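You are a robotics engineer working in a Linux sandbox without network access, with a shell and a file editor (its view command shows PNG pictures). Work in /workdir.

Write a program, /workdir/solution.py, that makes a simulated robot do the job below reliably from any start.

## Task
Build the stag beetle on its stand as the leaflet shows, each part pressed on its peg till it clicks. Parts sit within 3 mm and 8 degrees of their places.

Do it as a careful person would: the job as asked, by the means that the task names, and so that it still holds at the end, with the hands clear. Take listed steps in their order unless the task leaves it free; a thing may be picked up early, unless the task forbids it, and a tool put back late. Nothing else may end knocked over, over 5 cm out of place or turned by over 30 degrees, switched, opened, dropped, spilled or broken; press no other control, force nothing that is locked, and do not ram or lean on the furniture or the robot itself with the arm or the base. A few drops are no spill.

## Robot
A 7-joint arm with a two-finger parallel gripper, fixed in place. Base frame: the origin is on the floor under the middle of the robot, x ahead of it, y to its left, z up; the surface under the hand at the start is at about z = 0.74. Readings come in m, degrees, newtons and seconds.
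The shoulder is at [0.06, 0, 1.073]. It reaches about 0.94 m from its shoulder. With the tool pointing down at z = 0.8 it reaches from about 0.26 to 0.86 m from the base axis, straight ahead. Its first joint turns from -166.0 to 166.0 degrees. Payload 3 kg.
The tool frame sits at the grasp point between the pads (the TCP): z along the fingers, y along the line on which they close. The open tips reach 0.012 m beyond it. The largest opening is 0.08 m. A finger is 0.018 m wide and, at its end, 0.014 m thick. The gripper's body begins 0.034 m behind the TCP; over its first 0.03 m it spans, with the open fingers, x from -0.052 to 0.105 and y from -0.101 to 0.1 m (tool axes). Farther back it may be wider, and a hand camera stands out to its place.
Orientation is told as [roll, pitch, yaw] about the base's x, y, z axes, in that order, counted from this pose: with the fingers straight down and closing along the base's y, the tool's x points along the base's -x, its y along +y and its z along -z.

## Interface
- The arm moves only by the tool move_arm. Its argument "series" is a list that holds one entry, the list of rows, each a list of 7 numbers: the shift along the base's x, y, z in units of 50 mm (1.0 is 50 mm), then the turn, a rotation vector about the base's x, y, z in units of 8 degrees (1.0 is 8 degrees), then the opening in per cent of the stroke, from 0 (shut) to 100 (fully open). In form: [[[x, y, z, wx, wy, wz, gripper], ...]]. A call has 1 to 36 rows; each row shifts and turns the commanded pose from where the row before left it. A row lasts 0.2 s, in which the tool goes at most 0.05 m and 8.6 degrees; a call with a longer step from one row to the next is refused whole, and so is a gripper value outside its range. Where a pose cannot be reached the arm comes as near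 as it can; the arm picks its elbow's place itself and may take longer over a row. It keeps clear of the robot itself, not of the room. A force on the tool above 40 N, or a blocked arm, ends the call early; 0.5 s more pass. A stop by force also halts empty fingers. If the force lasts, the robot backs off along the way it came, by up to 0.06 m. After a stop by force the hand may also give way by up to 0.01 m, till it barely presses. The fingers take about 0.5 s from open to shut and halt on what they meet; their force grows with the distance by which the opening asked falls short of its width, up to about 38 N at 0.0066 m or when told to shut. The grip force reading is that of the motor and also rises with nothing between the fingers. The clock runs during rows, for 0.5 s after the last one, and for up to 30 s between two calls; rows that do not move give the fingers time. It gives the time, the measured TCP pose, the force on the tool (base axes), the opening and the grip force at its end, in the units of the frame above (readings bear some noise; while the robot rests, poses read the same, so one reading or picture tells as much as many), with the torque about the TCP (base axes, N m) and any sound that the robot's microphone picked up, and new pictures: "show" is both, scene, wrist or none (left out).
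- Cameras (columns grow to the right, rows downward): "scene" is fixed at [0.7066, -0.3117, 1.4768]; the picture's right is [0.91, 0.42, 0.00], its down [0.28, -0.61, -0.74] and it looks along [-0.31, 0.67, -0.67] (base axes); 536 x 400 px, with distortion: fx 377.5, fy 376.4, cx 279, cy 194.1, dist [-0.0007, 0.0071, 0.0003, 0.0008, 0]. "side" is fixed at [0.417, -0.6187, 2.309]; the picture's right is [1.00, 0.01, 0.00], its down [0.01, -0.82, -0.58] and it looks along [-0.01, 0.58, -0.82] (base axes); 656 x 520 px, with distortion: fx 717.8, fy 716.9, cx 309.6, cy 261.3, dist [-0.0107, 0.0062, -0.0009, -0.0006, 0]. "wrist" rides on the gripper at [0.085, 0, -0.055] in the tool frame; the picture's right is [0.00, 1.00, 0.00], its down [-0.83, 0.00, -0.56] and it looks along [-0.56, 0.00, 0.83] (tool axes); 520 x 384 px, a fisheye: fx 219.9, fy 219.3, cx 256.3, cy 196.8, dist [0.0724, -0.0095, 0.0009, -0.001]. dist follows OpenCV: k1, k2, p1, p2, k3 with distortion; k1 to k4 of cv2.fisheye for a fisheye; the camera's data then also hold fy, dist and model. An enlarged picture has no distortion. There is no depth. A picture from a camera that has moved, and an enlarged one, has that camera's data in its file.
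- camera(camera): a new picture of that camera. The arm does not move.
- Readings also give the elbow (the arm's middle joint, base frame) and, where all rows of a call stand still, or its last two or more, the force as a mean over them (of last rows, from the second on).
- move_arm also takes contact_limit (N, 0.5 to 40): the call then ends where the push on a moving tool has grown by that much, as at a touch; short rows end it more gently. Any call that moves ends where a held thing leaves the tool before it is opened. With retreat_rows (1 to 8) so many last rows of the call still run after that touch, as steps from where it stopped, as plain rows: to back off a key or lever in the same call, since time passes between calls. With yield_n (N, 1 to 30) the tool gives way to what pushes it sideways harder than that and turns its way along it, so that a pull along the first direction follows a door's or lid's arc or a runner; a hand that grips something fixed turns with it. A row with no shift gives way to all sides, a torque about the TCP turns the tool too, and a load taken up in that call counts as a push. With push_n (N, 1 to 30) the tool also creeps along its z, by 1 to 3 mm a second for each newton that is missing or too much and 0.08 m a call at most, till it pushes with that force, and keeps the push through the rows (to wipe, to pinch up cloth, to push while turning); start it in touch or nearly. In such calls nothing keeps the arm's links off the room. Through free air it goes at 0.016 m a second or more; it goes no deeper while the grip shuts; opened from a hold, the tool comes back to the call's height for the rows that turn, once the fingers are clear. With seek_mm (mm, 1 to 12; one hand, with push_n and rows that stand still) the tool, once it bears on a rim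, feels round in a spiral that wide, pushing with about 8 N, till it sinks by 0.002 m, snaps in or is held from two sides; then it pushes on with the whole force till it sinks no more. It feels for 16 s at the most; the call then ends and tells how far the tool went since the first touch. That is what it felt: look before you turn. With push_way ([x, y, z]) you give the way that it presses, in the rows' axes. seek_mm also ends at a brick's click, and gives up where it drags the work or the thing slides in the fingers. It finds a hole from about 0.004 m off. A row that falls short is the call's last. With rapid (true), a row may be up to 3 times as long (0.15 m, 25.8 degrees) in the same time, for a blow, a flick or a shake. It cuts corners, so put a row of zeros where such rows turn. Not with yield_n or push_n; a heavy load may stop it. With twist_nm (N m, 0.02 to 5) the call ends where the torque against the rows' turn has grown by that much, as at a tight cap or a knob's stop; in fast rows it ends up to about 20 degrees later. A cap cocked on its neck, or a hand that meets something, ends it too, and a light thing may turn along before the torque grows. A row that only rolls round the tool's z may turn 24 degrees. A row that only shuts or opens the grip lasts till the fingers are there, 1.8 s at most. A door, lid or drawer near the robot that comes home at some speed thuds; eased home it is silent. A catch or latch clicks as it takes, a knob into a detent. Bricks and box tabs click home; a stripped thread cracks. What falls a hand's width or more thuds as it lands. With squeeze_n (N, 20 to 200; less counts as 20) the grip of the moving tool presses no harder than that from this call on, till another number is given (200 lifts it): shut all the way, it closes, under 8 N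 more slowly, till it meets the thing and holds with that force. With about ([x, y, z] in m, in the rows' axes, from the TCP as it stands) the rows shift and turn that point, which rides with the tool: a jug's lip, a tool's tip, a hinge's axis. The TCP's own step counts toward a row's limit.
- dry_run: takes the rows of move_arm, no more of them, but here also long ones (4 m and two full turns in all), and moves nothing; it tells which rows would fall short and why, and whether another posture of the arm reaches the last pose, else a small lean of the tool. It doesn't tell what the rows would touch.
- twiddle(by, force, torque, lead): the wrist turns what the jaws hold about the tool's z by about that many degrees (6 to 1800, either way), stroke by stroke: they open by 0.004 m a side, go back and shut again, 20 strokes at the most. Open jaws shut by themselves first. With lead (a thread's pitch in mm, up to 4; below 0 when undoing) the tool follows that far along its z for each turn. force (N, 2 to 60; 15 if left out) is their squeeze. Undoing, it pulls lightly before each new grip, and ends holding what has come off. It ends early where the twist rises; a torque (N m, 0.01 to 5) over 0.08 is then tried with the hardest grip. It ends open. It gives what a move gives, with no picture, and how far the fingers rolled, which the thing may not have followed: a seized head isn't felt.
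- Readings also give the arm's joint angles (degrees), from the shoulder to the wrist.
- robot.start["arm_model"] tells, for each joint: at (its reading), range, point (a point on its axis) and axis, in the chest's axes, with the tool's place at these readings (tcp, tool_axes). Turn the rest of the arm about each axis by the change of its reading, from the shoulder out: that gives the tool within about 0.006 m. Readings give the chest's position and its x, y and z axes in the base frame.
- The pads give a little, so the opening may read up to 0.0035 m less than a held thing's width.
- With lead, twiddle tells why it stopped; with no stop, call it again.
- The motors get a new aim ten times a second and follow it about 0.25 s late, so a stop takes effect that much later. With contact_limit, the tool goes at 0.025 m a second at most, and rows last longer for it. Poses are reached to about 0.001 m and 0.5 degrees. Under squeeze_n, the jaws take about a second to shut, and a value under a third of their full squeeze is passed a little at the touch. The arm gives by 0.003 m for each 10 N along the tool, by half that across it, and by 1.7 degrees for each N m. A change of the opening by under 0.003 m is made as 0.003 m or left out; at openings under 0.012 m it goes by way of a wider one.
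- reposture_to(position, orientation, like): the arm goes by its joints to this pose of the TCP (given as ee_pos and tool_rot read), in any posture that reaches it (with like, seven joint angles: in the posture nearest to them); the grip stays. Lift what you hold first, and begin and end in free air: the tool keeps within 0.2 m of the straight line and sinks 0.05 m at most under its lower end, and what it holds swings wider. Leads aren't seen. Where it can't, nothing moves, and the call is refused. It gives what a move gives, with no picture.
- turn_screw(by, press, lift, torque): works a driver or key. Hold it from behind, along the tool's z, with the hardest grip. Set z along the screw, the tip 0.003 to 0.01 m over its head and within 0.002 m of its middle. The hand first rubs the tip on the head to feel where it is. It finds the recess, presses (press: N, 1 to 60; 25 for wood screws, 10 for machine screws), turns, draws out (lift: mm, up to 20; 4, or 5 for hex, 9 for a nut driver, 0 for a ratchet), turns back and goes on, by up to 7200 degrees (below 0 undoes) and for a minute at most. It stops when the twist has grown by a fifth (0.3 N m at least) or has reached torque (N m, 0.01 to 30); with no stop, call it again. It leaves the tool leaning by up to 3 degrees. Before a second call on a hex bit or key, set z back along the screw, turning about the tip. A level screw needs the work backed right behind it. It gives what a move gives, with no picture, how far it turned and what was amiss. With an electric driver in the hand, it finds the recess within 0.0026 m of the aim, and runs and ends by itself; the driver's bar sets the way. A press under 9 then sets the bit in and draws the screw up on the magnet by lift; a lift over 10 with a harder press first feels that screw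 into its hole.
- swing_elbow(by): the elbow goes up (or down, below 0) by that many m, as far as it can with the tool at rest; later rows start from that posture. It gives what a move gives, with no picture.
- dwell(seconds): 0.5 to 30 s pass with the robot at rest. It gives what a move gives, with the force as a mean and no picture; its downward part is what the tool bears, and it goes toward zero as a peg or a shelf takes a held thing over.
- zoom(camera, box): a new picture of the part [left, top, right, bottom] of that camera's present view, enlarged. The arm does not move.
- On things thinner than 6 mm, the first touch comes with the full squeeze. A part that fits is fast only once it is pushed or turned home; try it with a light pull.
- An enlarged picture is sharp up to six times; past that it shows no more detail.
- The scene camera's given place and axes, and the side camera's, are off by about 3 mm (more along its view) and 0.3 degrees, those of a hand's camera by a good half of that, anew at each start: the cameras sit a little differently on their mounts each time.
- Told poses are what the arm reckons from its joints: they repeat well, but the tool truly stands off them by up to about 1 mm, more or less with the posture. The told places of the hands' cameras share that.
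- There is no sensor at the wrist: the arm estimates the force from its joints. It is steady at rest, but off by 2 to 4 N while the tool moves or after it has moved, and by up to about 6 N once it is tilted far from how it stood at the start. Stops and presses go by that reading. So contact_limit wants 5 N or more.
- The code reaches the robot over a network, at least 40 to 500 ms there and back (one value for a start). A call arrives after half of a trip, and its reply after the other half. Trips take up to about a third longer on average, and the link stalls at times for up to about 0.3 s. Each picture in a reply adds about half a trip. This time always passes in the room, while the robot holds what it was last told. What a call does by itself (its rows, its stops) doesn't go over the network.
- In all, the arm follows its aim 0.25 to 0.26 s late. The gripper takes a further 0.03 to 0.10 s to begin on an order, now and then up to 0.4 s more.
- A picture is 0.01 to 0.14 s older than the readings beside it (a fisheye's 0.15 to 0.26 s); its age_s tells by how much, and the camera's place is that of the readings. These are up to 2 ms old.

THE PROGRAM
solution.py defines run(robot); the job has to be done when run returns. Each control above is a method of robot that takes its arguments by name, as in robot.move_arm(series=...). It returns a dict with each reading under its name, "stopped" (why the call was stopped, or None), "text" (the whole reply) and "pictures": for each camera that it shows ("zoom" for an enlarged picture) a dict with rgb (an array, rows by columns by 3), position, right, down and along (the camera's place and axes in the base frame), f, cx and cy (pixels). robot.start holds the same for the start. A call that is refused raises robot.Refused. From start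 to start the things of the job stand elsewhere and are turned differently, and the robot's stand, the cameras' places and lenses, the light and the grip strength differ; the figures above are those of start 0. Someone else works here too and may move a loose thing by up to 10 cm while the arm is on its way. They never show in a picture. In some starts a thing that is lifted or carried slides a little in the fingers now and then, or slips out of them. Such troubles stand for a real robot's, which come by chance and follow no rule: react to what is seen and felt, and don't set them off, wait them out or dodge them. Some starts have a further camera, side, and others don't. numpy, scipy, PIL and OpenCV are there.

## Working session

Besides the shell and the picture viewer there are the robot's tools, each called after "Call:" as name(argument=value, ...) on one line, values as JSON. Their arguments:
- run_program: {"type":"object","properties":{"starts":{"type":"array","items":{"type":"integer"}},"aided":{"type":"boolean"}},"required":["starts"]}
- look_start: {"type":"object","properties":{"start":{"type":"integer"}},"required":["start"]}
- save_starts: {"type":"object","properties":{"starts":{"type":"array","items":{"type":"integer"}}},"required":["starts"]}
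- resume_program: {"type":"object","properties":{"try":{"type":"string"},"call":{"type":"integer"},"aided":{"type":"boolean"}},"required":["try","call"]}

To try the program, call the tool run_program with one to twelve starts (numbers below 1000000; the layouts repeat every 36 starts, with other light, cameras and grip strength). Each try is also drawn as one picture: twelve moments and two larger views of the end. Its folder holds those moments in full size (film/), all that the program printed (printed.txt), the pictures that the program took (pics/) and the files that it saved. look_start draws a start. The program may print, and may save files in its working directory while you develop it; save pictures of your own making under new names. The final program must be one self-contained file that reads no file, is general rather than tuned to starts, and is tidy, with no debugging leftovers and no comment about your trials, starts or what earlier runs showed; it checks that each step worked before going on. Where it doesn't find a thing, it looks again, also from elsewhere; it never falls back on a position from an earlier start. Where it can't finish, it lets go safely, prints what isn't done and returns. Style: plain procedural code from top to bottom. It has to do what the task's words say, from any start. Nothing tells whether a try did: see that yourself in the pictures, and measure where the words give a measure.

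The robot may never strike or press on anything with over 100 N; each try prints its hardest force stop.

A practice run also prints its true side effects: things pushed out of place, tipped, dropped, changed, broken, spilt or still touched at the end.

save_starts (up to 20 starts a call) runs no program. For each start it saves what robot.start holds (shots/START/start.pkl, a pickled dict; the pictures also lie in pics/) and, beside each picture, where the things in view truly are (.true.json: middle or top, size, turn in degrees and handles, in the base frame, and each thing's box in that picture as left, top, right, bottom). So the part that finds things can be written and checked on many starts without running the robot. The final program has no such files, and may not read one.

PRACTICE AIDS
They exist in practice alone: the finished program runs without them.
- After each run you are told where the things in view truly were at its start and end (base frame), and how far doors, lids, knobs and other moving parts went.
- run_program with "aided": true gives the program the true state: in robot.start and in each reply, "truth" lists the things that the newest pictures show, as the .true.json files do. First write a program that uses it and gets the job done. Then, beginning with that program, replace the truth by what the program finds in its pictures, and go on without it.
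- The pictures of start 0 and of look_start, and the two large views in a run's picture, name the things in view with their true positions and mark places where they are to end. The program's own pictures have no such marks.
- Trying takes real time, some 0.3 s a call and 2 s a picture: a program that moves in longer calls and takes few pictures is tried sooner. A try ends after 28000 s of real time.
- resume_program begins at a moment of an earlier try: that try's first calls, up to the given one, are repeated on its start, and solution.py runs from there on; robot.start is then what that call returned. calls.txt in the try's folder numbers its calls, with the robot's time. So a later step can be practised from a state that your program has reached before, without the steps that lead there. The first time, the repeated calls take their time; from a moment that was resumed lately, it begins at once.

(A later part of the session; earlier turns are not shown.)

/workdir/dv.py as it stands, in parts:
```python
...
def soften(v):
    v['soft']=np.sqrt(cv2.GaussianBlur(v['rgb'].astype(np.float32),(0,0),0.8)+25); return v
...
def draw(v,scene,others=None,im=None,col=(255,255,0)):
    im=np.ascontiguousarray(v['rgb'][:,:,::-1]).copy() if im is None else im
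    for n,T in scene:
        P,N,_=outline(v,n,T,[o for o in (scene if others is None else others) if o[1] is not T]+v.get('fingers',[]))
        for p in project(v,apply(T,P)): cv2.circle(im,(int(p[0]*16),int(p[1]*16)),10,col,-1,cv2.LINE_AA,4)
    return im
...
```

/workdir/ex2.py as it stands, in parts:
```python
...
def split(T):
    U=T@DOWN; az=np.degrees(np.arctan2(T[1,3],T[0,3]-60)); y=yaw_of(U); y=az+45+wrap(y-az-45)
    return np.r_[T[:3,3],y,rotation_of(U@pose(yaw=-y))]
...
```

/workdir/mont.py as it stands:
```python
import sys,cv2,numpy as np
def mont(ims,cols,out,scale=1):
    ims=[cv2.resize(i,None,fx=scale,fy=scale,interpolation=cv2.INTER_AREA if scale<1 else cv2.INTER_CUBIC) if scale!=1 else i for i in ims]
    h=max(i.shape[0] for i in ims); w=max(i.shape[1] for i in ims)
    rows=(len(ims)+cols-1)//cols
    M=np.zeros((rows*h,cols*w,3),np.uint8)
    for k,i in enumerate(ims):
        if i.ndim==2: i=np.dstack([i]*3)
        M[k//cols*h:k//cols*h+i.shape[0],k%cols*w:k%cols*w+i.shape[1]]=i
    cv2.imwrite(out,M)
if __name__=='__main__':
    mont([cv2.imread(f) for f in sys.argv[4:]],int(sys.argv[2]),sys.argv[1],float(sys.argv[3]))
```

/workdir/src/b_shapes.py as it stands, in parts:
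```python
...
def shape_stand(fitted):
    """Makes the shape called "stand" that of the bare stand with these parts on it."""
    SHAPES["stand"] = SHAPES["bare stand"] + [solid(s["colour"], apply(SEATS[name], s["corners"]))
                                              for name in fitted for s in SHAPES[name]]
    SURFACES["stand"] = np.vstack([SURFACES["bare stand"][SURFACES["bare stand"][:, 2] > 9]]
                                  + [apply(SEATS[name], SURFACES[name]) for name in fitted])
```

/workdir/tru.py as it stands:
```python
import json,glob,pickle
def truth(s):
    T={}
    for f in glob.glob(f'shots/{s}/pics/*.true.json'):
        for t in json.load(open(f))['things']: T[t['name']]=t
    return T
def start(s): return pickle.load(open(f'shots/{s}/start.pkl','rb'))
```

Call:
run_program(starts=[0], aided=true)

```text
start 0: the program ran to its end; ended at 313 s after 197 calls; force stops 0; side effects: none; picture: runs/020_start0/film.png
truly, at the start (base frame, m): beetle stand middle [0.375, 0.421, 0.762], turned -46.0 degrees; beetle abdomen middle [0.602, 0.143, 0.751], turned 125.0 degrees; beetle thorax middle [0.085, 0.627, 0.759], turned -55.0 degrees; neck shield middle [0.778, 0.36, 0.754], turned -4.0 degrees; beetle head middle [0.011, 0.684, 0.752], turned 142.0 degrees; name plate middle [0.732, 0.197, 0.747], turned 129.0 degrees; left front leg middle [0.315, 0.544, 0.746], turned -37.0 degrees; left middle leg middle [0.189, 0.582, 0.746], turned -51.0 degrees; left hind leg middle [0.222, 0.47, 0.746], turned -75.0 degrees; left jaw middle [0.253, 0.714, 0.746], turned -138.0 degrees; left feeler middle [0.23, 0.649, 0.746], turned -45.0 degrees; left wing middle [0.362, 0.624, 0.745], turned -44.0 degrees; left wing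 case middle [0.137, 0.769, 0.748], turned -148.0 degrees; right front leg middle [0.516, 0.374, 0.746], turned -54.0 degrees; right middle leg middle [0.528, 0.213, 0.746], turned -36.0 degrees; right hind leg middle [0.445, 0.249, 0.746], turned -6.0 degrees
truly, at the end (base frame, m): beetle stand middle [0.375, 0.421, 0.762], turned -46.0 degrees; beetle abdomen middle [0.602, 0.143, 0.751], turned 125.0 degrees; beetle thorax middle [0.085, 0.627, 0.759], turned -55.0 degrees; neck shield middle [0.778, 0.36, 0.754], turned -4.0 degrees; beetle head middle [0.011, 0.684, 0.752], turned 142.0 degrees; name plate middle [0.732, 0.197, 0.747], turned 129.0 degrees; left front leg middle [0.315, 0.544, 0.746], turned -37.0 degrees; left middle leg middle [0.327, 0.465, 0.782], turned -46.0 degrees; left hind leg middle [0.302, 0.422, 0.782], turned -46.0 degrees; left jaw middle [0.253, 0.714, 0.746], turned -139.0 degrees; left feeler middle [0.23, 0.649, 0.746], turned -45.0 degrees; left wing middle [0.362, 0.624, 0.745], turned -44.0 degrees; left wing case middle [0.136, 0.77, 0.748], turned -147.0 degrees; right front leg middle [0.516, 0.374, 0.746], turned -54.0 degrees; right middle leg middle [0.217, 0.751, 0.746], turned 51.0 degrees; right hind leg middle [0.372, 0.348, 0.782], turned -47.0 degrees
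Not fitted: right middle leg, left front leg, right front leg, left jaw, right jaw, left feeler, right feeler, thorax, abdomen, head, neck shield, name plate, left wing, right wing, left wing case, right wing case
```

```bash
cd /workdir; wc runs/020_start0/trace.txt; sed -n '28,130p' runs/020_start0/trace.txt | cut -c1-190
```

```text
  284  2205 23082 runs/020_start0/trace.txt
#28 zoom photograph<look_at
#29  travel<look_at r12 t43 p[379.6,451.2,881.9] F[2.0,-1.0,0.0] w80.0 q[70,17,-15,126,8,36,75]
#30 zoom photograph<look_at
survey True [] table 739.74 corr [0.3, -2.7, 3.3] [-0.01, -0.09, 0.14]
== left hind leg real56s lost[] call30
  take_hold: left hind leg (-18.5, -10.9, 210.5) lean0 cost0 at[-156.0, -109.0, 6.0]
#31  travel<close_in r24 t70 p[260.7,468.7,807.6] F[0.0,-2.0,1.0] w21.4 q[50,22,14,134,-13,24,-58]
#32 zoom photograph<close_in
    fit0 left hind leg [0.8,-0.02,0.26] [-0.0,0.0,-0.1] share 0.91
#33  close_in<take_hold r3 c8 t74 p[260.7,468.3,768.8] F[1.0,-2.0,2.0] w21.4
#34 zoom photograph<close_in
    fit1 left hind leg [-0.58,-0.2,-0.91] [-0.0,0.0,-0.1] share 0.84
#35  take_hold<pick_up r6 c8 t76 p[260.7,469.4,752.3] F[1.0,-1.0,2.0] w21.4
#36  take_hold<pick_up r1 t77 p[260.7,468.6,752.5] F[1.0,-1.0,1.0] w11.5
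#37  rise<pick_up r1 t78 p[261.5,468.0,782.0] F[0.0,-1.0,1.0] w11.5 [left hind leg (224,470,775,-75,0)]
#38  travel<lower_onto_peg r6 t80 p[336.2,437.8,834.3] F[0.0,-0.0,-0.0] w11.5 q[36,20,20,133,-14,27,-95] [left hind leg (302,421,828,-46,0)]
#39 zoom photograph<sight
    fit2 left hind leg [0.2,-0.87,0.0] [-0.0,-0.0,-0.6] share 0.75
    fit3 stand [-0.01,-0.12,-0.01] [-0.0,0.0,-0.1] share 0.82
    sight True rel[-0.8,0.5,45.2][0.1,-0.0,0.3] grip[0.8,-0.8,0.2][-0.0,-0.0,-0.4]
#40  lower_onto_peg<set_in_place r3 c8 t82 p[336.2,437.6,801.7] F[-0.0,-2.0,-0.0] w11.5 [left hind leg (302,421,795,-46,0)]
#41 zoom photograph<sight
    fit4 left hind leg [0.06,0.14,0.0] [-0.0,-0.0,-0.3] share 0.83
    fit5 stand [-0.0,-0.01,-0.5] [0.0,-0.0,0.1] share 0.93
    sight True rel[-0.6,0.4,13.1][0.1,-0.0,0.4] grip[0.8,-0.7,0.2][-0.0,-0.0,-0.7]
#42  lower_onto_peg<set_in_place r3 c6 t84 p[336.6,437.3,800.5] F[-0.0,-1.0,-1.0] w11.5
#43  lower_onto_peg<set_in_place r3 c6 t85 p[335.8,436.9,799.1] F[-0.0,-1.0,-0.0] w11.5 [left hind leg (302,421,792,-46,0)]
#44  lower_onto_peg<set_in_place r6 c6 t87 p[336.2,437.1,792.7] F[-1.0,0.0,-0.0] w11.5 [left hind leg (302,421,786,-46,0)]
#45 zoom photograph<sight
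    fit6 left hind leg [0.03,0.25,0.0] [-0.0,-0.0,-0.1] share 0.87
    fit7 stand [0.23,0.04,0.0] [0.0,-0.0,0.1] share 0.90
    sight True rel[-0.2,-0.3,4.1][0.1,-0.0,-0.1] grip[0.9,-0.4,0.2][-0.0,-0.0,-0.8]
#46  set_in_place<work_on r5 c6 t89 p[336.2,437.1,789.9] F[-0.0,-1.0,-1.0] w11.5 [left hind leg (302,421,783,-46,0)]
#47  rise<set_in_place r1 t90 p[336.2,437.1,789.9] F[-1.0,-1.0,-1.0] w16.3 [left hind leg (302,422,778,-47,6)]
#48  rise<set_in_place r1 t91 p[335.9,436.5,821.6] F[0.0,-1.0,1.0] w16.3
#49  travel<press_with_fingertips r2 t92 p[358.3,430.4,821.7] F[1.0,-1.0,1.0] w0.0 q[34,22,19,132,-16,27,-96]
#50  press_with_fingertips<set_in_place r1 c8 t94 p[358.4,431.0,806.9] F[2.0,-1.0,1.0] w0.0
#51  press<press_with_fingertips r10 c30 t96 p[358.9,431.4,800.3] F[1.0,-4.0,14.0] w0.0 [left hind leg (302,422,783,-46,0)]
#52  press<press_with_fingertips r3 c30 t97 p[358.9,431.5,800.2] F[-1.0,-6.0,22.0] w0.0
#53  press<press_with_fingertips r3 c30 t99 p[358.8,431.5,799.3] F[-4.0,-9.0,27.0] w0.0 HEARD snap
#54  press<press_with_fingertips r2 t100 p[358.6,431.3,799.5] F[2.0,-1.0,4.0] w0.0
#55  rise<press_with_fingertips r1 t101 p[358.2,430.4,822.2] F[1.0,-0.0,-0.0] w0.0
== right hind leg real99s lost[] call55
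  take_hold: right hind leg (18.5, -10.9, 149.5) lean0 cost4 at[161.0, -108.0, 6.0]
#56  travel<close_in r7 t104 p[437.2,286.9,807.8] F[2.0,-1.0,1.0] w21.1 q[23,18,12,141,-11,20,-98]
#57 zoom photograph<close_in
    fit8 right hind leg [-0.46,-0.13,-0.25] [-0.0,-0.0,-0.2] share 0.90
#58  close_in<take_hold r3 c8 t107 p[436.6,286.6,769.3] F[1.0,-2.0,1.0] w21.1
#59 zoom photograph<close_in
    fit9 right hind leg [-0.0,-0.04,-0.18] [-0.0,-0.0,0.1] share 0.90
#60  take_hold<pick_up r6 c8 t109 p[436.7,286.6,753.2] F[0.0,-2.0,1.0] w21.1
#61  take_hold<pick_up r1 t110 p[436.6,286.6,753.2] F[0.0,-2.0,1.0] w11.2
#62  rise<pick_up r1 t111 p[436.5,287.0,783.3] F[0.0,-1.0,-1.0] w11.2 [right hind leg (445,250,776,-6,0)]
#63  travel<lower_onto_peg r8 t113 p[388.6,383.2,835.1] F[2.0,-1.0,0.0] w11.2 q[40,17,8,136,-5,26,-49] [right hind leg (371,349,827,-47,0)]
#64 zoom photograph<sight
    fit10 right hind leg [0.02,-0.23,-0.0] [-0.0,0.0,0.1] share 0.81
    fit11 stand [-0.28,0.27,0.01] [0.0,0.0,-0.1] share 0.79
    sight True rel[-1.2,-0.4,46.0][-0.0,-0.0,0.2] grip[0.9,-0.8,0.7][-0.1,0.0,0.1]
#65  lower_onto_peg<set_in_place r3 c8 t116 p[389.2,383.0,802.3] F[1.0,-3.0,1.0] w11.2 [right hind leg (371,349,795,-47,0)]
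#66 zoom photograph<sight
    fit12 right hind leg [0.0,0.49,-0.0] [-0.0,0.0,0.2] share 0.87
    fit13 stand [0.24,-0.06,0.04] [0.0,0.0,0.1] share 0.85
    sight True rel[-1.0,-0.3,13.1][-0.0,-0.0,-0.5] grip[0.9,-0.3,0.7][-0.1,0.0,0.3]
#67  lower_onto_peg<set_in_place r4 c6 t118 p[389.8,383.4,800.9] F[-0.0,-3.0,1.0] w11.2 [right hind leg (372,349,793,-47,0)]
#68  lower_onto_peg<set_in_place r3 c6 t119 p[390.2,382.7,799.8] F[0.0,-3.0,0.0] w11.2
#69  lower_onto_peg<set_in_place r6 c6 t121 p[390.2,382.3,795.3] F[0.0,-3.0,1.0] w11.2 STOP stopped in row 5: the force on the tool changed by as much as was aske [right hind leg (372,348,78
#70 zoom photograph<sight
    fit14 right hind leg [-0.73,-0.07,-0.0] [-0.0,-0.0,-2.2] share 0.79
    fit15 stand [-0.05,-0.13,-0.3] [-0.0,-0.0,-0.3] share 0.85
    sight True rel[-0.8,-0.3,6.4][-0.0,0.0,2.4] grip[0.1,-0.4,0.7][-0.1,-0.0,-1.9]
#71  lower_onto_peg<set_in_place r3 t123 p[389.9,382.3,816.9] F[2.0,-0.0,1.0] w11.2 [right hind leg (372,348,809,-46,1)]
#72  lower_onto_peg<set_in_place r3 c8 t124 p[390.2,382.2,802.4] F[1.0,-1.0,1.0] w11.2 [right hind leg (371,349,794,-49,1)]
#73 zoom photograph<sight
    fit16 right hind leg [-0.39,-0.67,-0.0] [-0.0,-0.0,0.3] share 0.74
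    fit17 stand [0.04,0.18,0.35] [0.0,0.0,0.3] share 0.86
    sight True rel[-0.2,1.1,13.2][-0.0,0.0,-0.6] grip[-0.2,-1.1,0.7][-0.1,-0.0,-1.5]
#74  lower_onto_peg<set_in_place r3 c6 t126 p[389.7,380.9,800.4] F[1.0,-1.0,2.0] w11.2 [right hind leg (371,347,792,-48,1)]
#75  lower_onto_peg<set_in_place r3 c6 t127 p[389.5,380.9,799.5] F[1.0,-1.0,1.0] w11.2
#76  lower_onto_peg<set_in_place r6 c6 t129 p[390.1,381.6,794.7] F[-1.0,-2.0,3.0] w11.2 [right hind leg (372,348,786,-48,3)]
#77 zoom photograph<sight
    fit18 right hind leg [0.27,0.51,-0.0] [-0.0,-0.0,-2.1] share 0.66
    fit19 stand [0.11,-0.19,-0.06] [-0.0,0.0,-0.3] share 0.77
    sight True rel[-0.6,-0.6,5.6][0.1,0.1,2.4] grip[-0.0,-0.6,0.7][-0.1,-0.0,-3.6]
#78  set_in_place<work_on r6 c6 t131 p[389.8,381.7,791.1] F[-1.0,-2.0,5.0] w11.2 [right hind leg (371,348,782,-48,2)]
#79  rise<set_in_place r1 t133 p[389.6,381.8,791.2] F[0.0,-1.0,1.0] w16.3 [right hind leg (371,348,783,-48,0)]
#80  rise<set_in_place r1 t134 p[390.0,381.1,821.5] F[-0.0,-1.0,-0.0] w16.3
#81  travel<press_with_fingertips r2 t135 p[385.1,403.4,822.9] F[1.0,-1.0,1.0] w0.0 q[43,20,6,133,-6,25,-47]
#82  press_with_fingertips<set_in_place r1 c8 t136 p[385.4,403.4,807.5] F[2.0,-2.0,1.0] w0.0
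#83  press<press_with_fingertips r10 c30 t139 p[385.6,403.3,800.6] F[-1.0,-4.0,13.0] w0.0
#84  press<press_with_fingertips r3 c30 t140 p[385.6,403.3,800.5] F[-3.0,-7.0,20.0] w0.0
#85  press<press_with_fingertips r3 c30 t141 p[385.5,403.1,799.3] F[-4.0,-9.0,25.0] w0.0 HEARD snap
#86  press<press_with_fingertips r2 t142 p[385.3,403.2,799.4] F[2.0,-1.0,1.0] w0.0
#87  rise<press_with_fingertips r1 t143 p[385.4,402.6,823.1] F[-0.0,-0.0,0.0] w0.0
== left middle leg real141s lost[] call87
  take_hold: left middle leg (-21, -1.2, 183.8) lean0 cost12 at[-258.0, -54.0, 6.0]
#88  travel<close_in r8 t146 p[222.0,578.8,808.6] F[1.0,-1.0,1.0] w21.1 q[59,33,14,115,-14,33,-48]
#89 zoom photograph<close_in
    fit20 left middle leg [0.94,-0.06,0.09] [0.0,0.0,-0.3] share 0.92
#90  close_in<take_hold r3 c8 t149 p[222.6,577.6,770.3] F[-0.0,-2.0,-1.0] w21.1
#91 zoom photograph<close_in
    fit21 left middle leg [-0.32,0.04,-0.47] [-0.0,0.0,-0.1] share 0.87
#92  take_hold<pick_up r6 c8 t152 p[222.0,577.8,754.0] F[2.0,-3.0,1.0] w21.1
#93  take_hold<pick_up r1 t153 p[222.1,577.8,754.1] F[2.0,-3.0,1.0] w11.2
```

```bash
cd /workdir; sed -n '131,284p' runs/020_start0/trace.txt | cut -c1-200
```

```text
#94  rise<pick_up r1 t154 p[222.1,577.2,783.1] F[0.0,-1.0,0.0] w11.2 [left middle leg (190,581,775,-50,0)]
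#95  travel<lower_onto_peg r7 t156 p[360.6,463.5,836.3] F[2.0,-1.0,-0.0] w11.2 q[39,23,16,126,-12,31,-71] [left middle leg (328,465,828,-45,0)]
#96 zoom photograph<sight
    fit22 left middle leg [-0.24,-0.66,-0.0] [0.0,-0.0,-0.3] share 0.82
    fit23 stand [-0.56,-0.12,0.02] [0.0,-0.0,0.1] share 0.81
    sight True rel[-0.0,1.7,46.3][0.1,0.0,0.5] grip[0.2,-0.6,1.5][0.1,0.1,-0.2]
#97  lower_onto_peg<set_in_place r3 c8 t158 p[359.4,462.8,803.9] F[1.0,-1.0,2.0] w11.2 [left middle leg (327,464,796,-46,0)]
#98 zoom photograph<sight
    fit24 left middle leg [0.18,-0.01,0.0] [0.0,-0.0,-0.4] share 0.87
    fit25 stand [0.06,-0.04,0.07] [0.0,-0.0,-0.0] share 0.93
    sight True rel[-0.2,0.4,13.8][0.1,0.1,0.4] grip[0.4,-0.6,1.5][0.1,0.1,-0.5]
#99  lower_onto_peg<set_in_place r4 c6 t160 p[359.5,462.6,801.5] F[1.0,-1.0,0.0] w11.2 [left middle leg (327,464,793,-46,0)]
#100  lower_onto_peg<set_in_place r3 c6 t162 p[359.3,462.7,800.9] F[1.0,-1.0,-1.0] w11.2
#101  lower_onto_peg<set_in_place r6 c6 t163 p[359.4,462.5,795.0] F[1.0,-2.0,-1.0] w11.2 [left middle leg (327,464,786,-46,0)]
#102 zoom photograph<sight
    fit26 left middle leg [0.36,0.08,0.0] [0.0,-0.0,-0.1] share 0.86
    fit27 stand [-0.01,-0.07,-0.14] [0.0,-0.0,0.0] share 0.92
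    sight True rel[0.4,0.1,5.0][0.1,0.1,0.1] grip[0.7,-0.6,1.5][0.1,0.1,-0.6]
#103  set_in_place<work_on r6 c6 t166 p[359.4,462.6,791.3] F[1.0,-1.0,1.0] w11.2 [left middle leg (327,464,783,-46,0)]
#104  rise<set_in_place r1 t167 p[359.3,462.5,790.4] F[1.0,-1.0,-1.0] w16.3 [left middle leg (327,465,779,-47,6)]
#105  rise<set_in_place r1 t168 p[359.3,462.7,822.5] F[1.0,0.0,1.0] w16.3
#106  travel<press_with_fingertips r2 t169 p[375.4,447.9,822.8] F[1.0,2.0,2.0] w0.0 q[40,24,13,127,-11,29,-70]
#107  press_with_fingertips<set_in_place r1 c8 t170 p[376.3,448.3,808.7] F[0.0,0.0,2.0] w0.0
#108  press<press_with_fingertips r10 c30 t173 p[376.4,448.4,800.5] F[-1.0,-5.0,13.0] w0.0 [left middle leg (327,465,783,-46,0)]
#109  press<press_with_fingertips r3 c30 t174 p[376.4,448.5,800.4] F[-2.0,-6.0,18.0] w0.0
#110  press<press_with_fingertips r3 c30 t176 p[376.3,448.4,799.4] F[-4.0,-9.0,23.0] w0.0 HEARD snap
#111  press<press_with_fingertips r2 t177 p[376.2,448.4,799.5] F[1.0,-2.0,2.0] w0.0
#112  rise<press_with_fingertips r1 t178 p[375.6,447.7,823.8] F[-0.0,-1.0,-1.0] w0.0
== right middle leg real174s lost[] call112
  take_hold: right middle leg (21, -1.2, 176.2) lean0 cost16 at[245.0, -75.0, 6.0]
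#113  travel<close_in r9 t181 p[523.2,245.8,809.6] F[1.0,-2.0,0.0] w21.1 q[15,23,11,131,-10,25,-105]
#114 zoom photograph<close_in
    fit28 right middle leg [-0.16,-0.37,0.03] [0.0,-0.0,0.0] share 0.89
#115  close_in<take_hold r3 c8 t184 p[522.8,245.6,770.6] F[1.0,-2.0,2.0] w21.1
#116 zoom photograph<close_in
    fit29 right middle leg [-0.06,-0.11,-0.28] [0.0,-0.0,0.0] share 0.86
#117  take_hold<pick_up r6 c8 t186 p[522.8,245.8,754.0] F[1.0,0.0,0.0] w21.1
#118  take_hold<pick_up r1 t188 p[522.8,245.8,754.1] F[1.0,-0.0,0.0] w11.2
#119  rise<pick_up r1 t188 p[522.3,245.5,784.4] F[-1.0,-1.0,0.0] w11.2 [right middle leg (528,214,776,-36,0)]
#120  travel<lower_onto_peg r7 t190 p[416.6,404.5,836.3] F[1.0,-2.0,1.0] w11.2 q[33,21,13,129,-10,29,-74] [right middle leg (417,372,828,-47,0)]
#121 zoom photograph<sight
    fit30 right middle leg [0.47,-1.47,0.0] [-0.0,0.0,0.5] share 0.80
    fit31 stand [-0.16,0.15,0.01] [0.0,0.0,-0.1] share 0.77
    sight True rel[0.1,1.6,46.5][0.1,-0.0,-0.2] grip[0.8,-0.6,1.4][-0.1,0.0,0.5]
#122  lower_onto_peg<set_in_place r3 c8 t193 p[415.2,404.1,804.2] F[0.0,-1.0,-0.0] w11.2 [right middle leg (415,372,796,-47,0)]
#123 zoom photograph<sight
    fit32 right middle leg [0.4,-0.08,-0.0] [-0.0,0.0,0.3] share 0.79
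    fit33 stand [0.03,0.03,-0.02] [0.0,-0.0,0.0] share 0.70
    sight True rel[-0.2,0.4,14.4][0.1,-0.0,-0.6] grip[1.2,-0.7,1.4][-0.1,0.0,0.9]
#124  lower_onto_peg<set_in_place r4 c6 t195 p[415.2,404.2,802.2] F[1.0,-1.0,1.0] w11.2 [right middle leg (415,372,793,-47,0)]
#125  lower_onto_peg<set_in_place r3 c6 t196 p[415.4,403.6,800.8] F[0.0,-1.0,0.0] w11.2
#126  lower_onto_peg<set_in_place r6 c6 t198 p[416.0,403.6,796.6] F[0.0,-6.0,5.0] w11.2 STOP stopped in row 6: the force on the tool changed by as much as was aske [right middle leg (416,371,788,-47,1
#127 zoom photograph<sight
    fit34 right middle leg [0.37,-0.15,0.0] [0.0,-0.0,-0.3] share 0.82
    fit35 stand [0.55,0.03,0.26] [0.0,0.0,-0.1] share 0.65
    sight True rel[0.5,0.5,6.5][0.1,-0.0,0.4] grip[1.5,-0.9,1.4][-0.1,0.0,0.6]
#128  lower_onto_peg<set_in_place r3 t200 p[416.3,403.6,818.6] F[0.0,-2.0,-0.0] w11.2 [right middle leg (416,371,810,-47,1)]
#129  lower_onto_peg<set_in_place r3 c8 t202 p[415.6,403.3,802.8] F[1.0,-1.0,1.0] w11.2 [right middle leg (416,371,794,-47,1)]
#130 zoom photograph<sight
    fit36 right middle leg [-0.06,0.41,-0.0] [0.0,-0.0,-0.3] share 0.80
    fit37 stand [-0.46,-0.07,-0.15] [-0.0,0.0,0.1] share 0.62
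    sight True rel[0.9,-0.3,12.9][-0.0,-0.0,0.0] grip[1.5,-0.4,1.4][-0.1,0.0,0.3]
#131  lower_onto_peg<set_in_place r3 c6 t203 p[415.1,404.0,801.7] F[1.0,-1.0,0.0] w11.2
#132  lower_onto_peg<set_in_place r3 c6 t205 p[415.1,404.3,800.2] F[0.0,-1.0,1.0] w11.2 [right middle leg (415,372,791,-47,1)]
#133  lower_onto_peg<set_in_place r5 c6 t206 p[416.0,403.8,796.6] F[2.0,-4.0,6.0] w11.2 STOP stopped in row 5: the force on the tool changed by as much as was aske [right middle leg (416,371,787,-47,2
#134 zoom photograph<sight
    fit38 right middle leg [0.12,0.12,0.0] [0.0,-0.0,-0.5] share 0.79
    fit39 stand [0.15,-0.03,0.06] [-0.0,0.0,0.0] share 0.69
    sight True rel[0.7,0.1,6.6][-0.0,-0.0,0.5] grip[1.6,-0.3,1.4][-0.1,0.0,-0.2]
#135  lower_onto_peg<set_in_place r3 t208 p[416.1,404.0,818.4] F[0.0,-1.0,0.0] w11.2 [right middle leg (416,371,809,-47,2)]
#136  lower_onto_peg<set_in_place r3 c8 t210 p[415.7,404.2,802.8] F[1.0,-2.0,0.0] w11.2 [right middle leg (415,372,793,-48,2)]
#137 zoom photograph<sight
    fit40 right middle leg [0.12,-0.26,0.0] [0.0,-0.0,0.0] share 0.75
    fit41 stand [-0.2,0.06,-0.16] [0.0,0.0,0.0] share 0.62
    sight True rel[0.6,0.5,13.0][-0.0,0.0,0.0] grip[1.7,-0.6,1.4][-0.1,-0.0,-0.2]
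#138  lower_onto_peg<set_in_place r3 c6 t212 p[414.1,404.8,801.6] F[1.0,-2.0,0.0] w11.2
#139  lower_onto_peg<set_in_place r3 c6 t213 p[415.2,404.2,800.1] F[3.0,-3.0,0.0] w11.2 [right middle leg (415,371,791,-48,2)]
#140  lower_onto_peg<set_in_place r5 c6 t214 p[416.0,403.6,795.8] F[3.0,-4.0,5.0] w11.2 [right middle leg (416,371,786,-47,4)]
#141 zoom photograph<sight
    fit42 right middle leg [1.14,0.6,0.0] [0.0,-0.0,-0.8] share 0.68
    fit43 stand [0.42,-0.12,0.11] [0.0,0.0,0.0] share 0.69
    sight True rel[1.9,-0.5,5.9][0.0,0.1,0.8] grip[2.9,-0.0,1.4][-0.1,-0.0,-1.0]
#142  set_in_place<work_on r6 c6 t217 p[416.0,403.7,792.4] F[4.0,-6.0,7.0] w10.9 [right middle leg (416,371,779,-48,13)]
#143  rise<set_in_place r1 t218 p[415.9,403.8,792.5] F[3.0,-3.0,1.0] w16.6 [right middle leg (420,367,768,-53,51)]
#144  rise<set_in_place r1 t219 p[415.2,404.1,820.5] F[1.0,-4.0,0.0] w16.6 [right middle leg (419,367,797,-53,51)]
#145  travel<press_with_fingertips r2 t220 p[402.7,419.6,822.1] F[0.0,-1.0,2.0] w16.3 q[36,24,13,128,-11,28,-74] [right middle leg (409,383,798,-49,51)]
#146  press_with_fingertips<set_in_place r1 c8 t222 p[403.5,419.8,808.5] F[4.0,-0.0,4.0] w16.3 [right middle leg (410,383,786,-48,49)]
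#147  press<press_with_fingertips r10 c30 t225 p[401.7,420.4,799.0] F[-1.0,-1.0,15.0] w13.4 [right middle leg (408,381,783,-46,17)]
#148  press<press_with_fingertips r3 c30 t226 p[401.7,420.4,798.9] F[-3.0,-3.0,22.0] w13.4
#149  press<press_with_fingertips r3 c30 t227 p[401.7,420.5,798.9] F[-4.0,-6.0,29.0] w13.4
#150  press<press_with_fingertips r3 c30 t229 p[401.7,420.5,798.8] F[-5.0,-7.0,34.0] w13.4
#151  press<press_with_fingertips r2 t230 p[401.8,419.9,799.4] F[1.0,1.0,5.0] w13.4
#152  rise<press_with_fingertips r1 t230 p[402.3,419.2,823.2] F[1.0,0.0,0.0] w13.4 [right middle leg (408,380,807,-46,17)]
#153  travel<press_with_fingertips r3 t232 p[402.3,420.4,822.6] F[2.0,-2.0,1.0] w13.4 q[38,24,11,128,-9,28,-61] [right middle leg (398,381,806,-61,17)]
#154  press_with_fingertips<set_in_place r1 c8 t233 p[402.7,420.7,810.0] F[0.0,-1.0,5.0] w13.4 [right middle leg (398,381,796,-62,14)]
#155  press<press_with_fingertips r10 c30 t236 p[402.2,421.5,799.5] F[0.0,3.0,9.0] w13.4 [right middle leg (398,381,792,-62,4)]
#156  press<press_with_fingertips r3 c30 t237 p[402.3,421.5,799.2] F[-1.0,1.0,15.0] w13.4
#157  press<press_with_fingertips r3 c30 t238 p[402.3,421.5,799.0] F[-2.0,-1.0,22.0] w13.4
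#158  press<press_with_fingertips r3 c30 t240 p[402.5,421.6,798.7] F[-3.0,-2.0,26.0] w13.4
#159  press<press_with_fingertips r2 t241 p[402.5,419.3,799.4] F[0.0,-1.0,1.0] w13.4 [right middle leg (398,379,793,-62,4)]
#160  rise<press_with_fingertips r1 t242 p[403.0,419.8,823.3] F[1.0,0.0,1.0] w13.4 [right middle leg (398,380,816,-62,4)]
#161  travel<press_with_fingertips r13 t245 p[402.7,419.9,823.0] F[0.0,-1.0,0.0] w13.4 q[56,23,-5,128,4,27,19] [right middle leg (362,424,816,-152,4)]
#162  press_with_fingertips<set_in_place r1 c8 t246 p[402.7,420.3,808.6] F[1.0,-1.0,1.0] w13.4 [right middle leg (362,425,802,-151,4)]
#163  press<press_with_fingertips r10 c30 t249 p[403.2,420.0,798.8] F[2.0,-2.0,7.0] w13.4 [right middle leg (363,424,793,-151,1)]
#164  press<press_with_fingertips r3 c30 t250 p[403.7,420.4,797.7] F[2.0,-3.0,10.0] w13.4
#165  press<press_with_fingertips r3 c30 t251 p[404.0,420.7,795.4] F[1.0,-3.0,12.0] w13.4 [right middle leg (363,425,795,-151,7)]
#166  press<press_with_fingertips r3 c30 t253 p[404.0,420.7,795.4] F[1.0,-4.0,17.0] w13.4
#167  press<press_with_fingertips r2 t254 p[402.0,419.9,800.1] F[2.0,-1.0,-0.0] w13.4 [right middle leg (361,424,800,-151,7)]
#168  rise<press_with_fingertips r1 t255 p[402.6,419.5,824.0] F[2.0,-2.0,2.0] w13.4 [right middle leg (362,424,824,-151,7)]
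  SET FAILED
== right middle leg real270s lost['right middle leg'] call168
#169  travel<look_at r6 t257 p[462.4,394.5,944.6] F[2.0,-2.0,1.0] w13.4 q[48,25,-6,99,8,80,10] [right middle leg (425,400,959,-151,33)]
#170 zoom photograph<look_at
  look_over lost ['right middle leg']
#171  travel<look_at r4 t259 p[458.6,346.4,944.7] F[2.0,-2.0,0.0] w13.4 q[46,20,-7,108,7,77,7] [right middle leg (421,352,959,-151,33)]
#172 zoom photograph<look_at
  look_over lost ['right front leg', 'right middle leg']
#173  travel<look_at r6 t262 p[554.3,435.8,958.0] F[-0.0,-2.0,1.0] w13.4 q[46,31,-6,89,6,69,9] [right middle leg (514,440,964,-151,17)]
#174 zoom photograph<look_at
  look_over lost ['right middle leg']
#175  travel<look_at r8 t264 p[338.4,466.6,944.5] F[1.0,-1.0,-0.0] w13.4 q[56,20,-1,107,12,75,21] [right middle leg (301,473,959,-152,33)]
#176 zoom photograph<look_at
  look_over lost ['right middle leg']
#177  travel<look_at r6 t267 p[435.3,543.1,948.2] F[1.0,-1.0,-0.0] w13.4 q[54,36,-2,80,8,78,21] [right middle leg (396,548,958,-151,25)]
#178 zoom photograph<look_at
  look_over lost ['right middle leg']
#179  travel<look_at r11 t271 p[578.3,225.8,944.2] F[1.0,-2.0,0.0] w13.4 q[35,26,-12,98,3,81,-7] [right middle leg (541,231,959,-151,33)]
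#180 zoom photograph<look_at
  look_over lost ['right jaw', 'right middle leg']
#181  travel<look_at r8 t274 p[696.6,303.6,944.4] F[2.0,-1.0,-1.0] w13.4 q[26,55,-11,50,22,98,28] [right middle leg (672,332,959,169,33)]
#182 zoom photograph<look_at
  look_over lost ['right middle leg']
#183  travel<look_at r19 t279 p[222.8,552.5,944.7] F[0.0,-3.0,-0.0] w13.4 q[65,16,2,116,30,56,59] [right middle leg (196,581,957,169,30)]
#184 zoom photograph<look_at
  look_over lost ['left feeler', 'left front leg', 'right middle leg']
#185  travel<look_at r8 t282 p[317.8,635.3,944.0] F[2.0,-1.0,-1.0] w13.4 q[65,27,-1,102,36,44,90] [right middle leg (316,674,956,129,30)]
#186 zoom photograph<look_at
  look_over lost ['left wing', 'right middle leg']
#187  travel<look_at r20 t288 p[684.2,41.0,944.7] F[2.0,-2.0,-0.0] w13.4 q[17,33,-23,91,31,79,34] [right middle leg (682,80,957,129,30)]
#188 zoom photograph<look_at
  look_over lost ['left wing', 'right middle leg']
#189  travel<look_at r6 t290 p[781.7,146.4,944.2] F[3.0,-0.0,-1.0] w13.4 q[19,48,-22,68,42,78,61] [right middle leg (793,184,957,109,30)]
#190 zoom photograph<look_at
  look_over lost ['left wing', 'right middle leg']
#191  travel<look_at r36 t299 p[209.0,527.7,944.2] F[2.0,-2.0,-2.0] w13.4 q[49,5,26,141,30,9,-147] [right middle leg (248,518,933,13,26)]
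#192  travel<look_at r12 t302 p[50.8,633.1,944.9] F[2.0,-1.0,0.0] w13.4 q[73,17,15,126,-20,11,-161] [right middle leg (74,666,955,89,27)]
#193 zoom photograph<look_at
  look_over lost ['left wing', 'right middle leg', 'thorax']
#194  travel<look_at r7 t305 p[163.7,746.4,944.5] F[1.0,-2.0,-0.0] w13.4 q[65,35,18,98,-15,22,-177] [right middle leg (187,779,955,89,27)]
#195 zoom photograph<look_at
  look_over lost ['left wing', 'right middle leg', 'thorax']
#196  rise<withdraw r1 t307 p[163.6,746.4,985.2] F[2.0,-0.0,-1.0] w13.4 [right middle leg (187,779,996,89,27)]
#197  travel<withdraw r26 t313 p[288.1,321.0,1001.5] F[2.0,-2.0,1.0] w80.0 q[48,-21,6,152,2,49,-40] HEARD thud [right middle leg (217,751,746,51,137)]
end real350s
```

View /workdir/runs/020_start0/film.png

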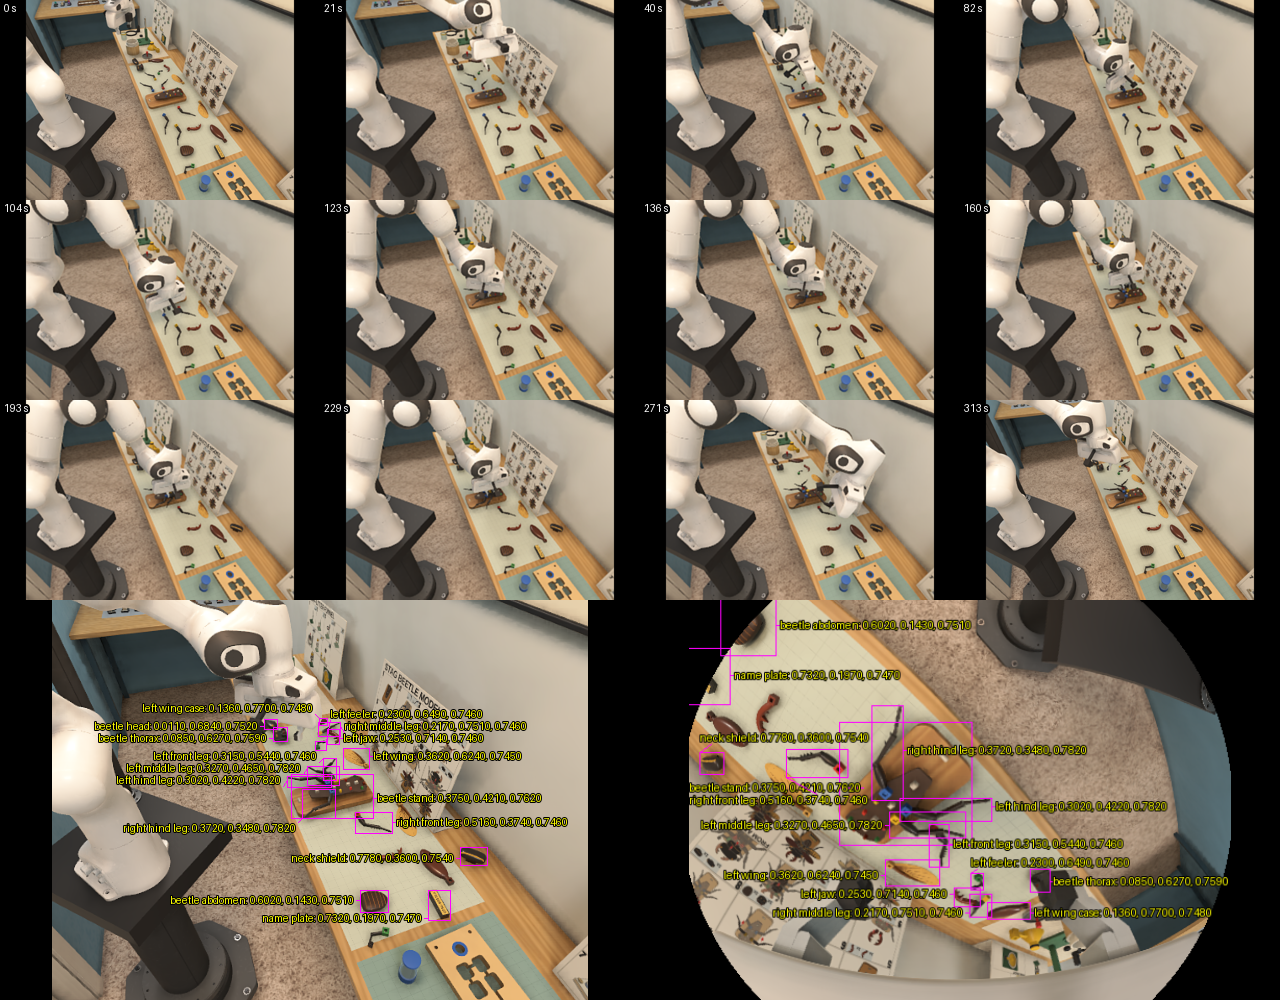

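```bash
cd /workdir; cat >> dv.py <<'EOF'
def load_view(d,v):
    v=dict(v); v['rgb']=np.ascontiguousarray(cv2.imread(f"{d}/pics/{v['n']+1:03d}_zoom.png")[:,:,::-1]); return soften(v)
def load_fit(d,F,k):
    V,name,T,others,pivot,spread,search,out,fitted=F[k]; shape_stand(fitted)
    return [load_view(d,v) for v in V],name,T,others,pivot,spread,search,out
EOF
cat > sf.py <<'EOF'
# sf.py rundir fit numbers (a+b = same picture) -> v/a.png
exec(open('dv.py').read())
d=sys.argv[1]; F=pickle.load(open(d+'/fits.pkl','rb')); ims=[]
for a in sys.argv[2:]:
    im=None
    for k,col in zip(a.split('+'),((255,255,0),(0,255,255))):
        V,name,T,others,pivot,spread,search,out=load_fit(d,F,int(k)); im=draw(V[-1],[(name,out)],others,im,col)
    cv2.putText(im,a,(2,14),0,.5,(0,0,255)); ims.append(im)
mont(ims,min(3,len(ims)) if len(ims)!=4 else 2,'v/a.png')
EOF
python3 sf.py runs/020_start0 29 30+31 32+33 34+35 24+25 26+27
```

```text
[ WARN:0@0.518] global loadsave.cpp:275 findDecoder imread_('runs/020_start0/pics/124_zoom.png'): can't open/read file: check file path/integrity
Traceback (most recent call last):
  File "/workdir/sf.py", line 7, in <module>
    V,name,T,others,pivot,spread,search,out=load_fit(d,F,int(k)); im=draw(V[-1],[(name,out)],others,im,col)
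                                            ~~~~~~~~^^^^^^^^^^^^
  File "<string>", line 68, in load_fit
  File "<string>", line 65, in load_view
TypeError: 'NoneType' object is not subscriptable
```

View /workdir/v/a.png

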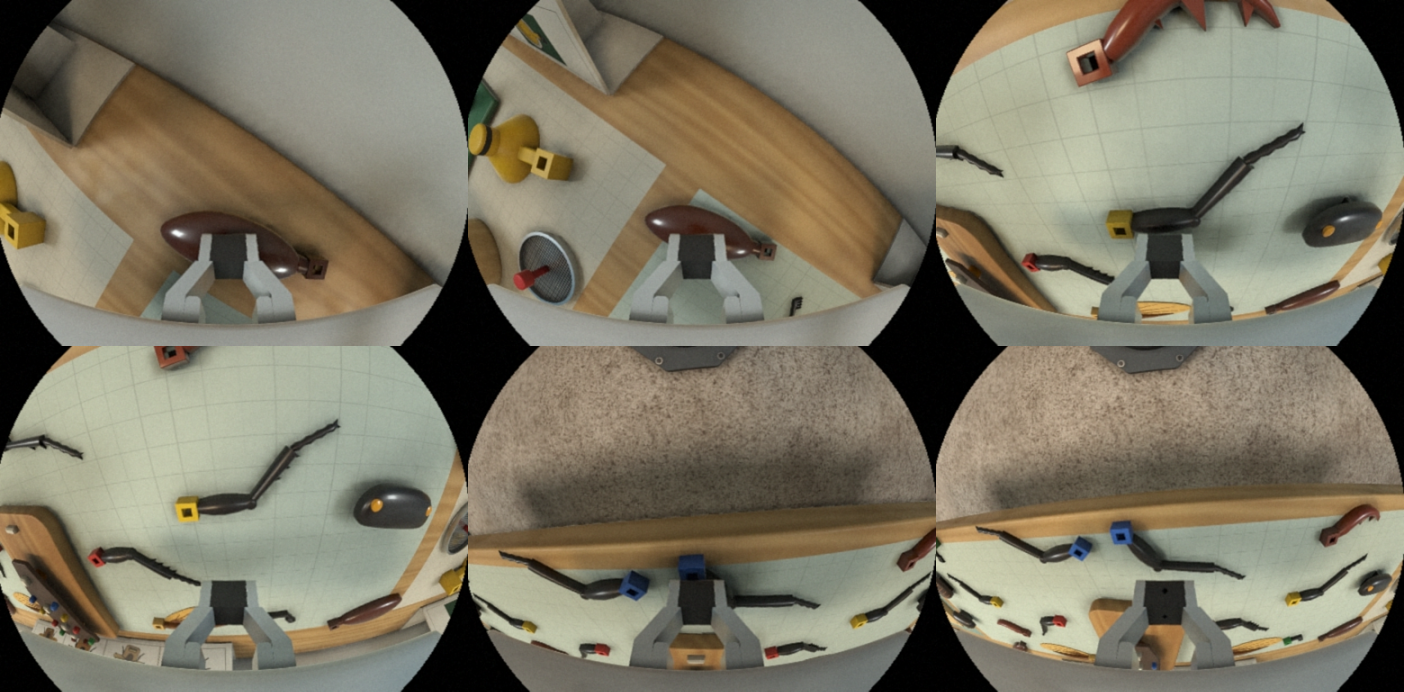

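```bash
cd /workdir; ls runs/020_start0/pics | grep png | tr '\n' ' '; ls runs/020_start0
```

```text
000_scene.png 000_side.png 000_wrist.png 003_zoom.png 005_zoom.png 007_zoom.png 010_zoom.png 012_zoom.png 014_zoom.png 017_zoom.png 019_zoom.png 021_zoom.png 024_zoom.png 026_zoom.png 029_zoom.png 031_zoom.png 034_zoom.png 036_zoom.png 039_zoom.png 041_zoom.png 047_zoom.png 050_zoom.png 054_zoom.png 069_zoom.png 071_zoom.png 077_zoom.png 080_zoom.png 084_zoom.png 088_zoom.png 093_zoom.png 107_zoom.png 109_zoom.png 115_zoom.png 117_zoom.png 122_zoom.png 136_zoom.png 138_zoom.png 143_zoom.png 146_zoom.png 150_zoom.png 153_zoom.png 158_zoom.png 161_zoom.png 165_zoom.png 198_zoom.png 200_zoom.png 202_zoom.png 204_zoom.png 206_zoom.png 209_zoom.png 211_zoom.png 213_zoom.png 215_zoom.png 218_zoom.png 220_zoom.png 223_zoom.png 226_zoom.png calls.txt
film
film.png
fits.pkl
job112.pkl
job168.pkl
job30.pkl
job55.pkl
job87.pkl
pics
printed.txt
solution.py
trace.txt
```

```bash
cd /workdir; python3 - <<'EOF'
s=open('dv.py').read()
s=s.replace('''    v=dict(v); v['rgb']=np.ascontiguousarray(cv2.imread(f"{d}/pics/{v['n']+1:03d}_zoom.png")[:,:,::-1]); return soften(v)''','''    calls=[int(l.split()[0][1:]) for l in open(d+'/trace.txt') if l[0]=='#' and l.split()[1]=='zoom']
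    files=sorted(glob.glob(d+'/pics/*_zoom.png'),key=lambda f:int(os.path.basename(f).split('_')[0])); files=files[len(files)-len(calls):]
    v=dict(v); v['rgb']=np.ascontiguousarray(cv2.imread(files[calls.index(v['n'])])[:,:,::-1]); return soften(v)''')
open('dv.py','w').write(s)
EOF
python3 sf.py runs/020_start0 29 30+31 32+33 34+35 24+25 26+27
```

```text
(no output)
```

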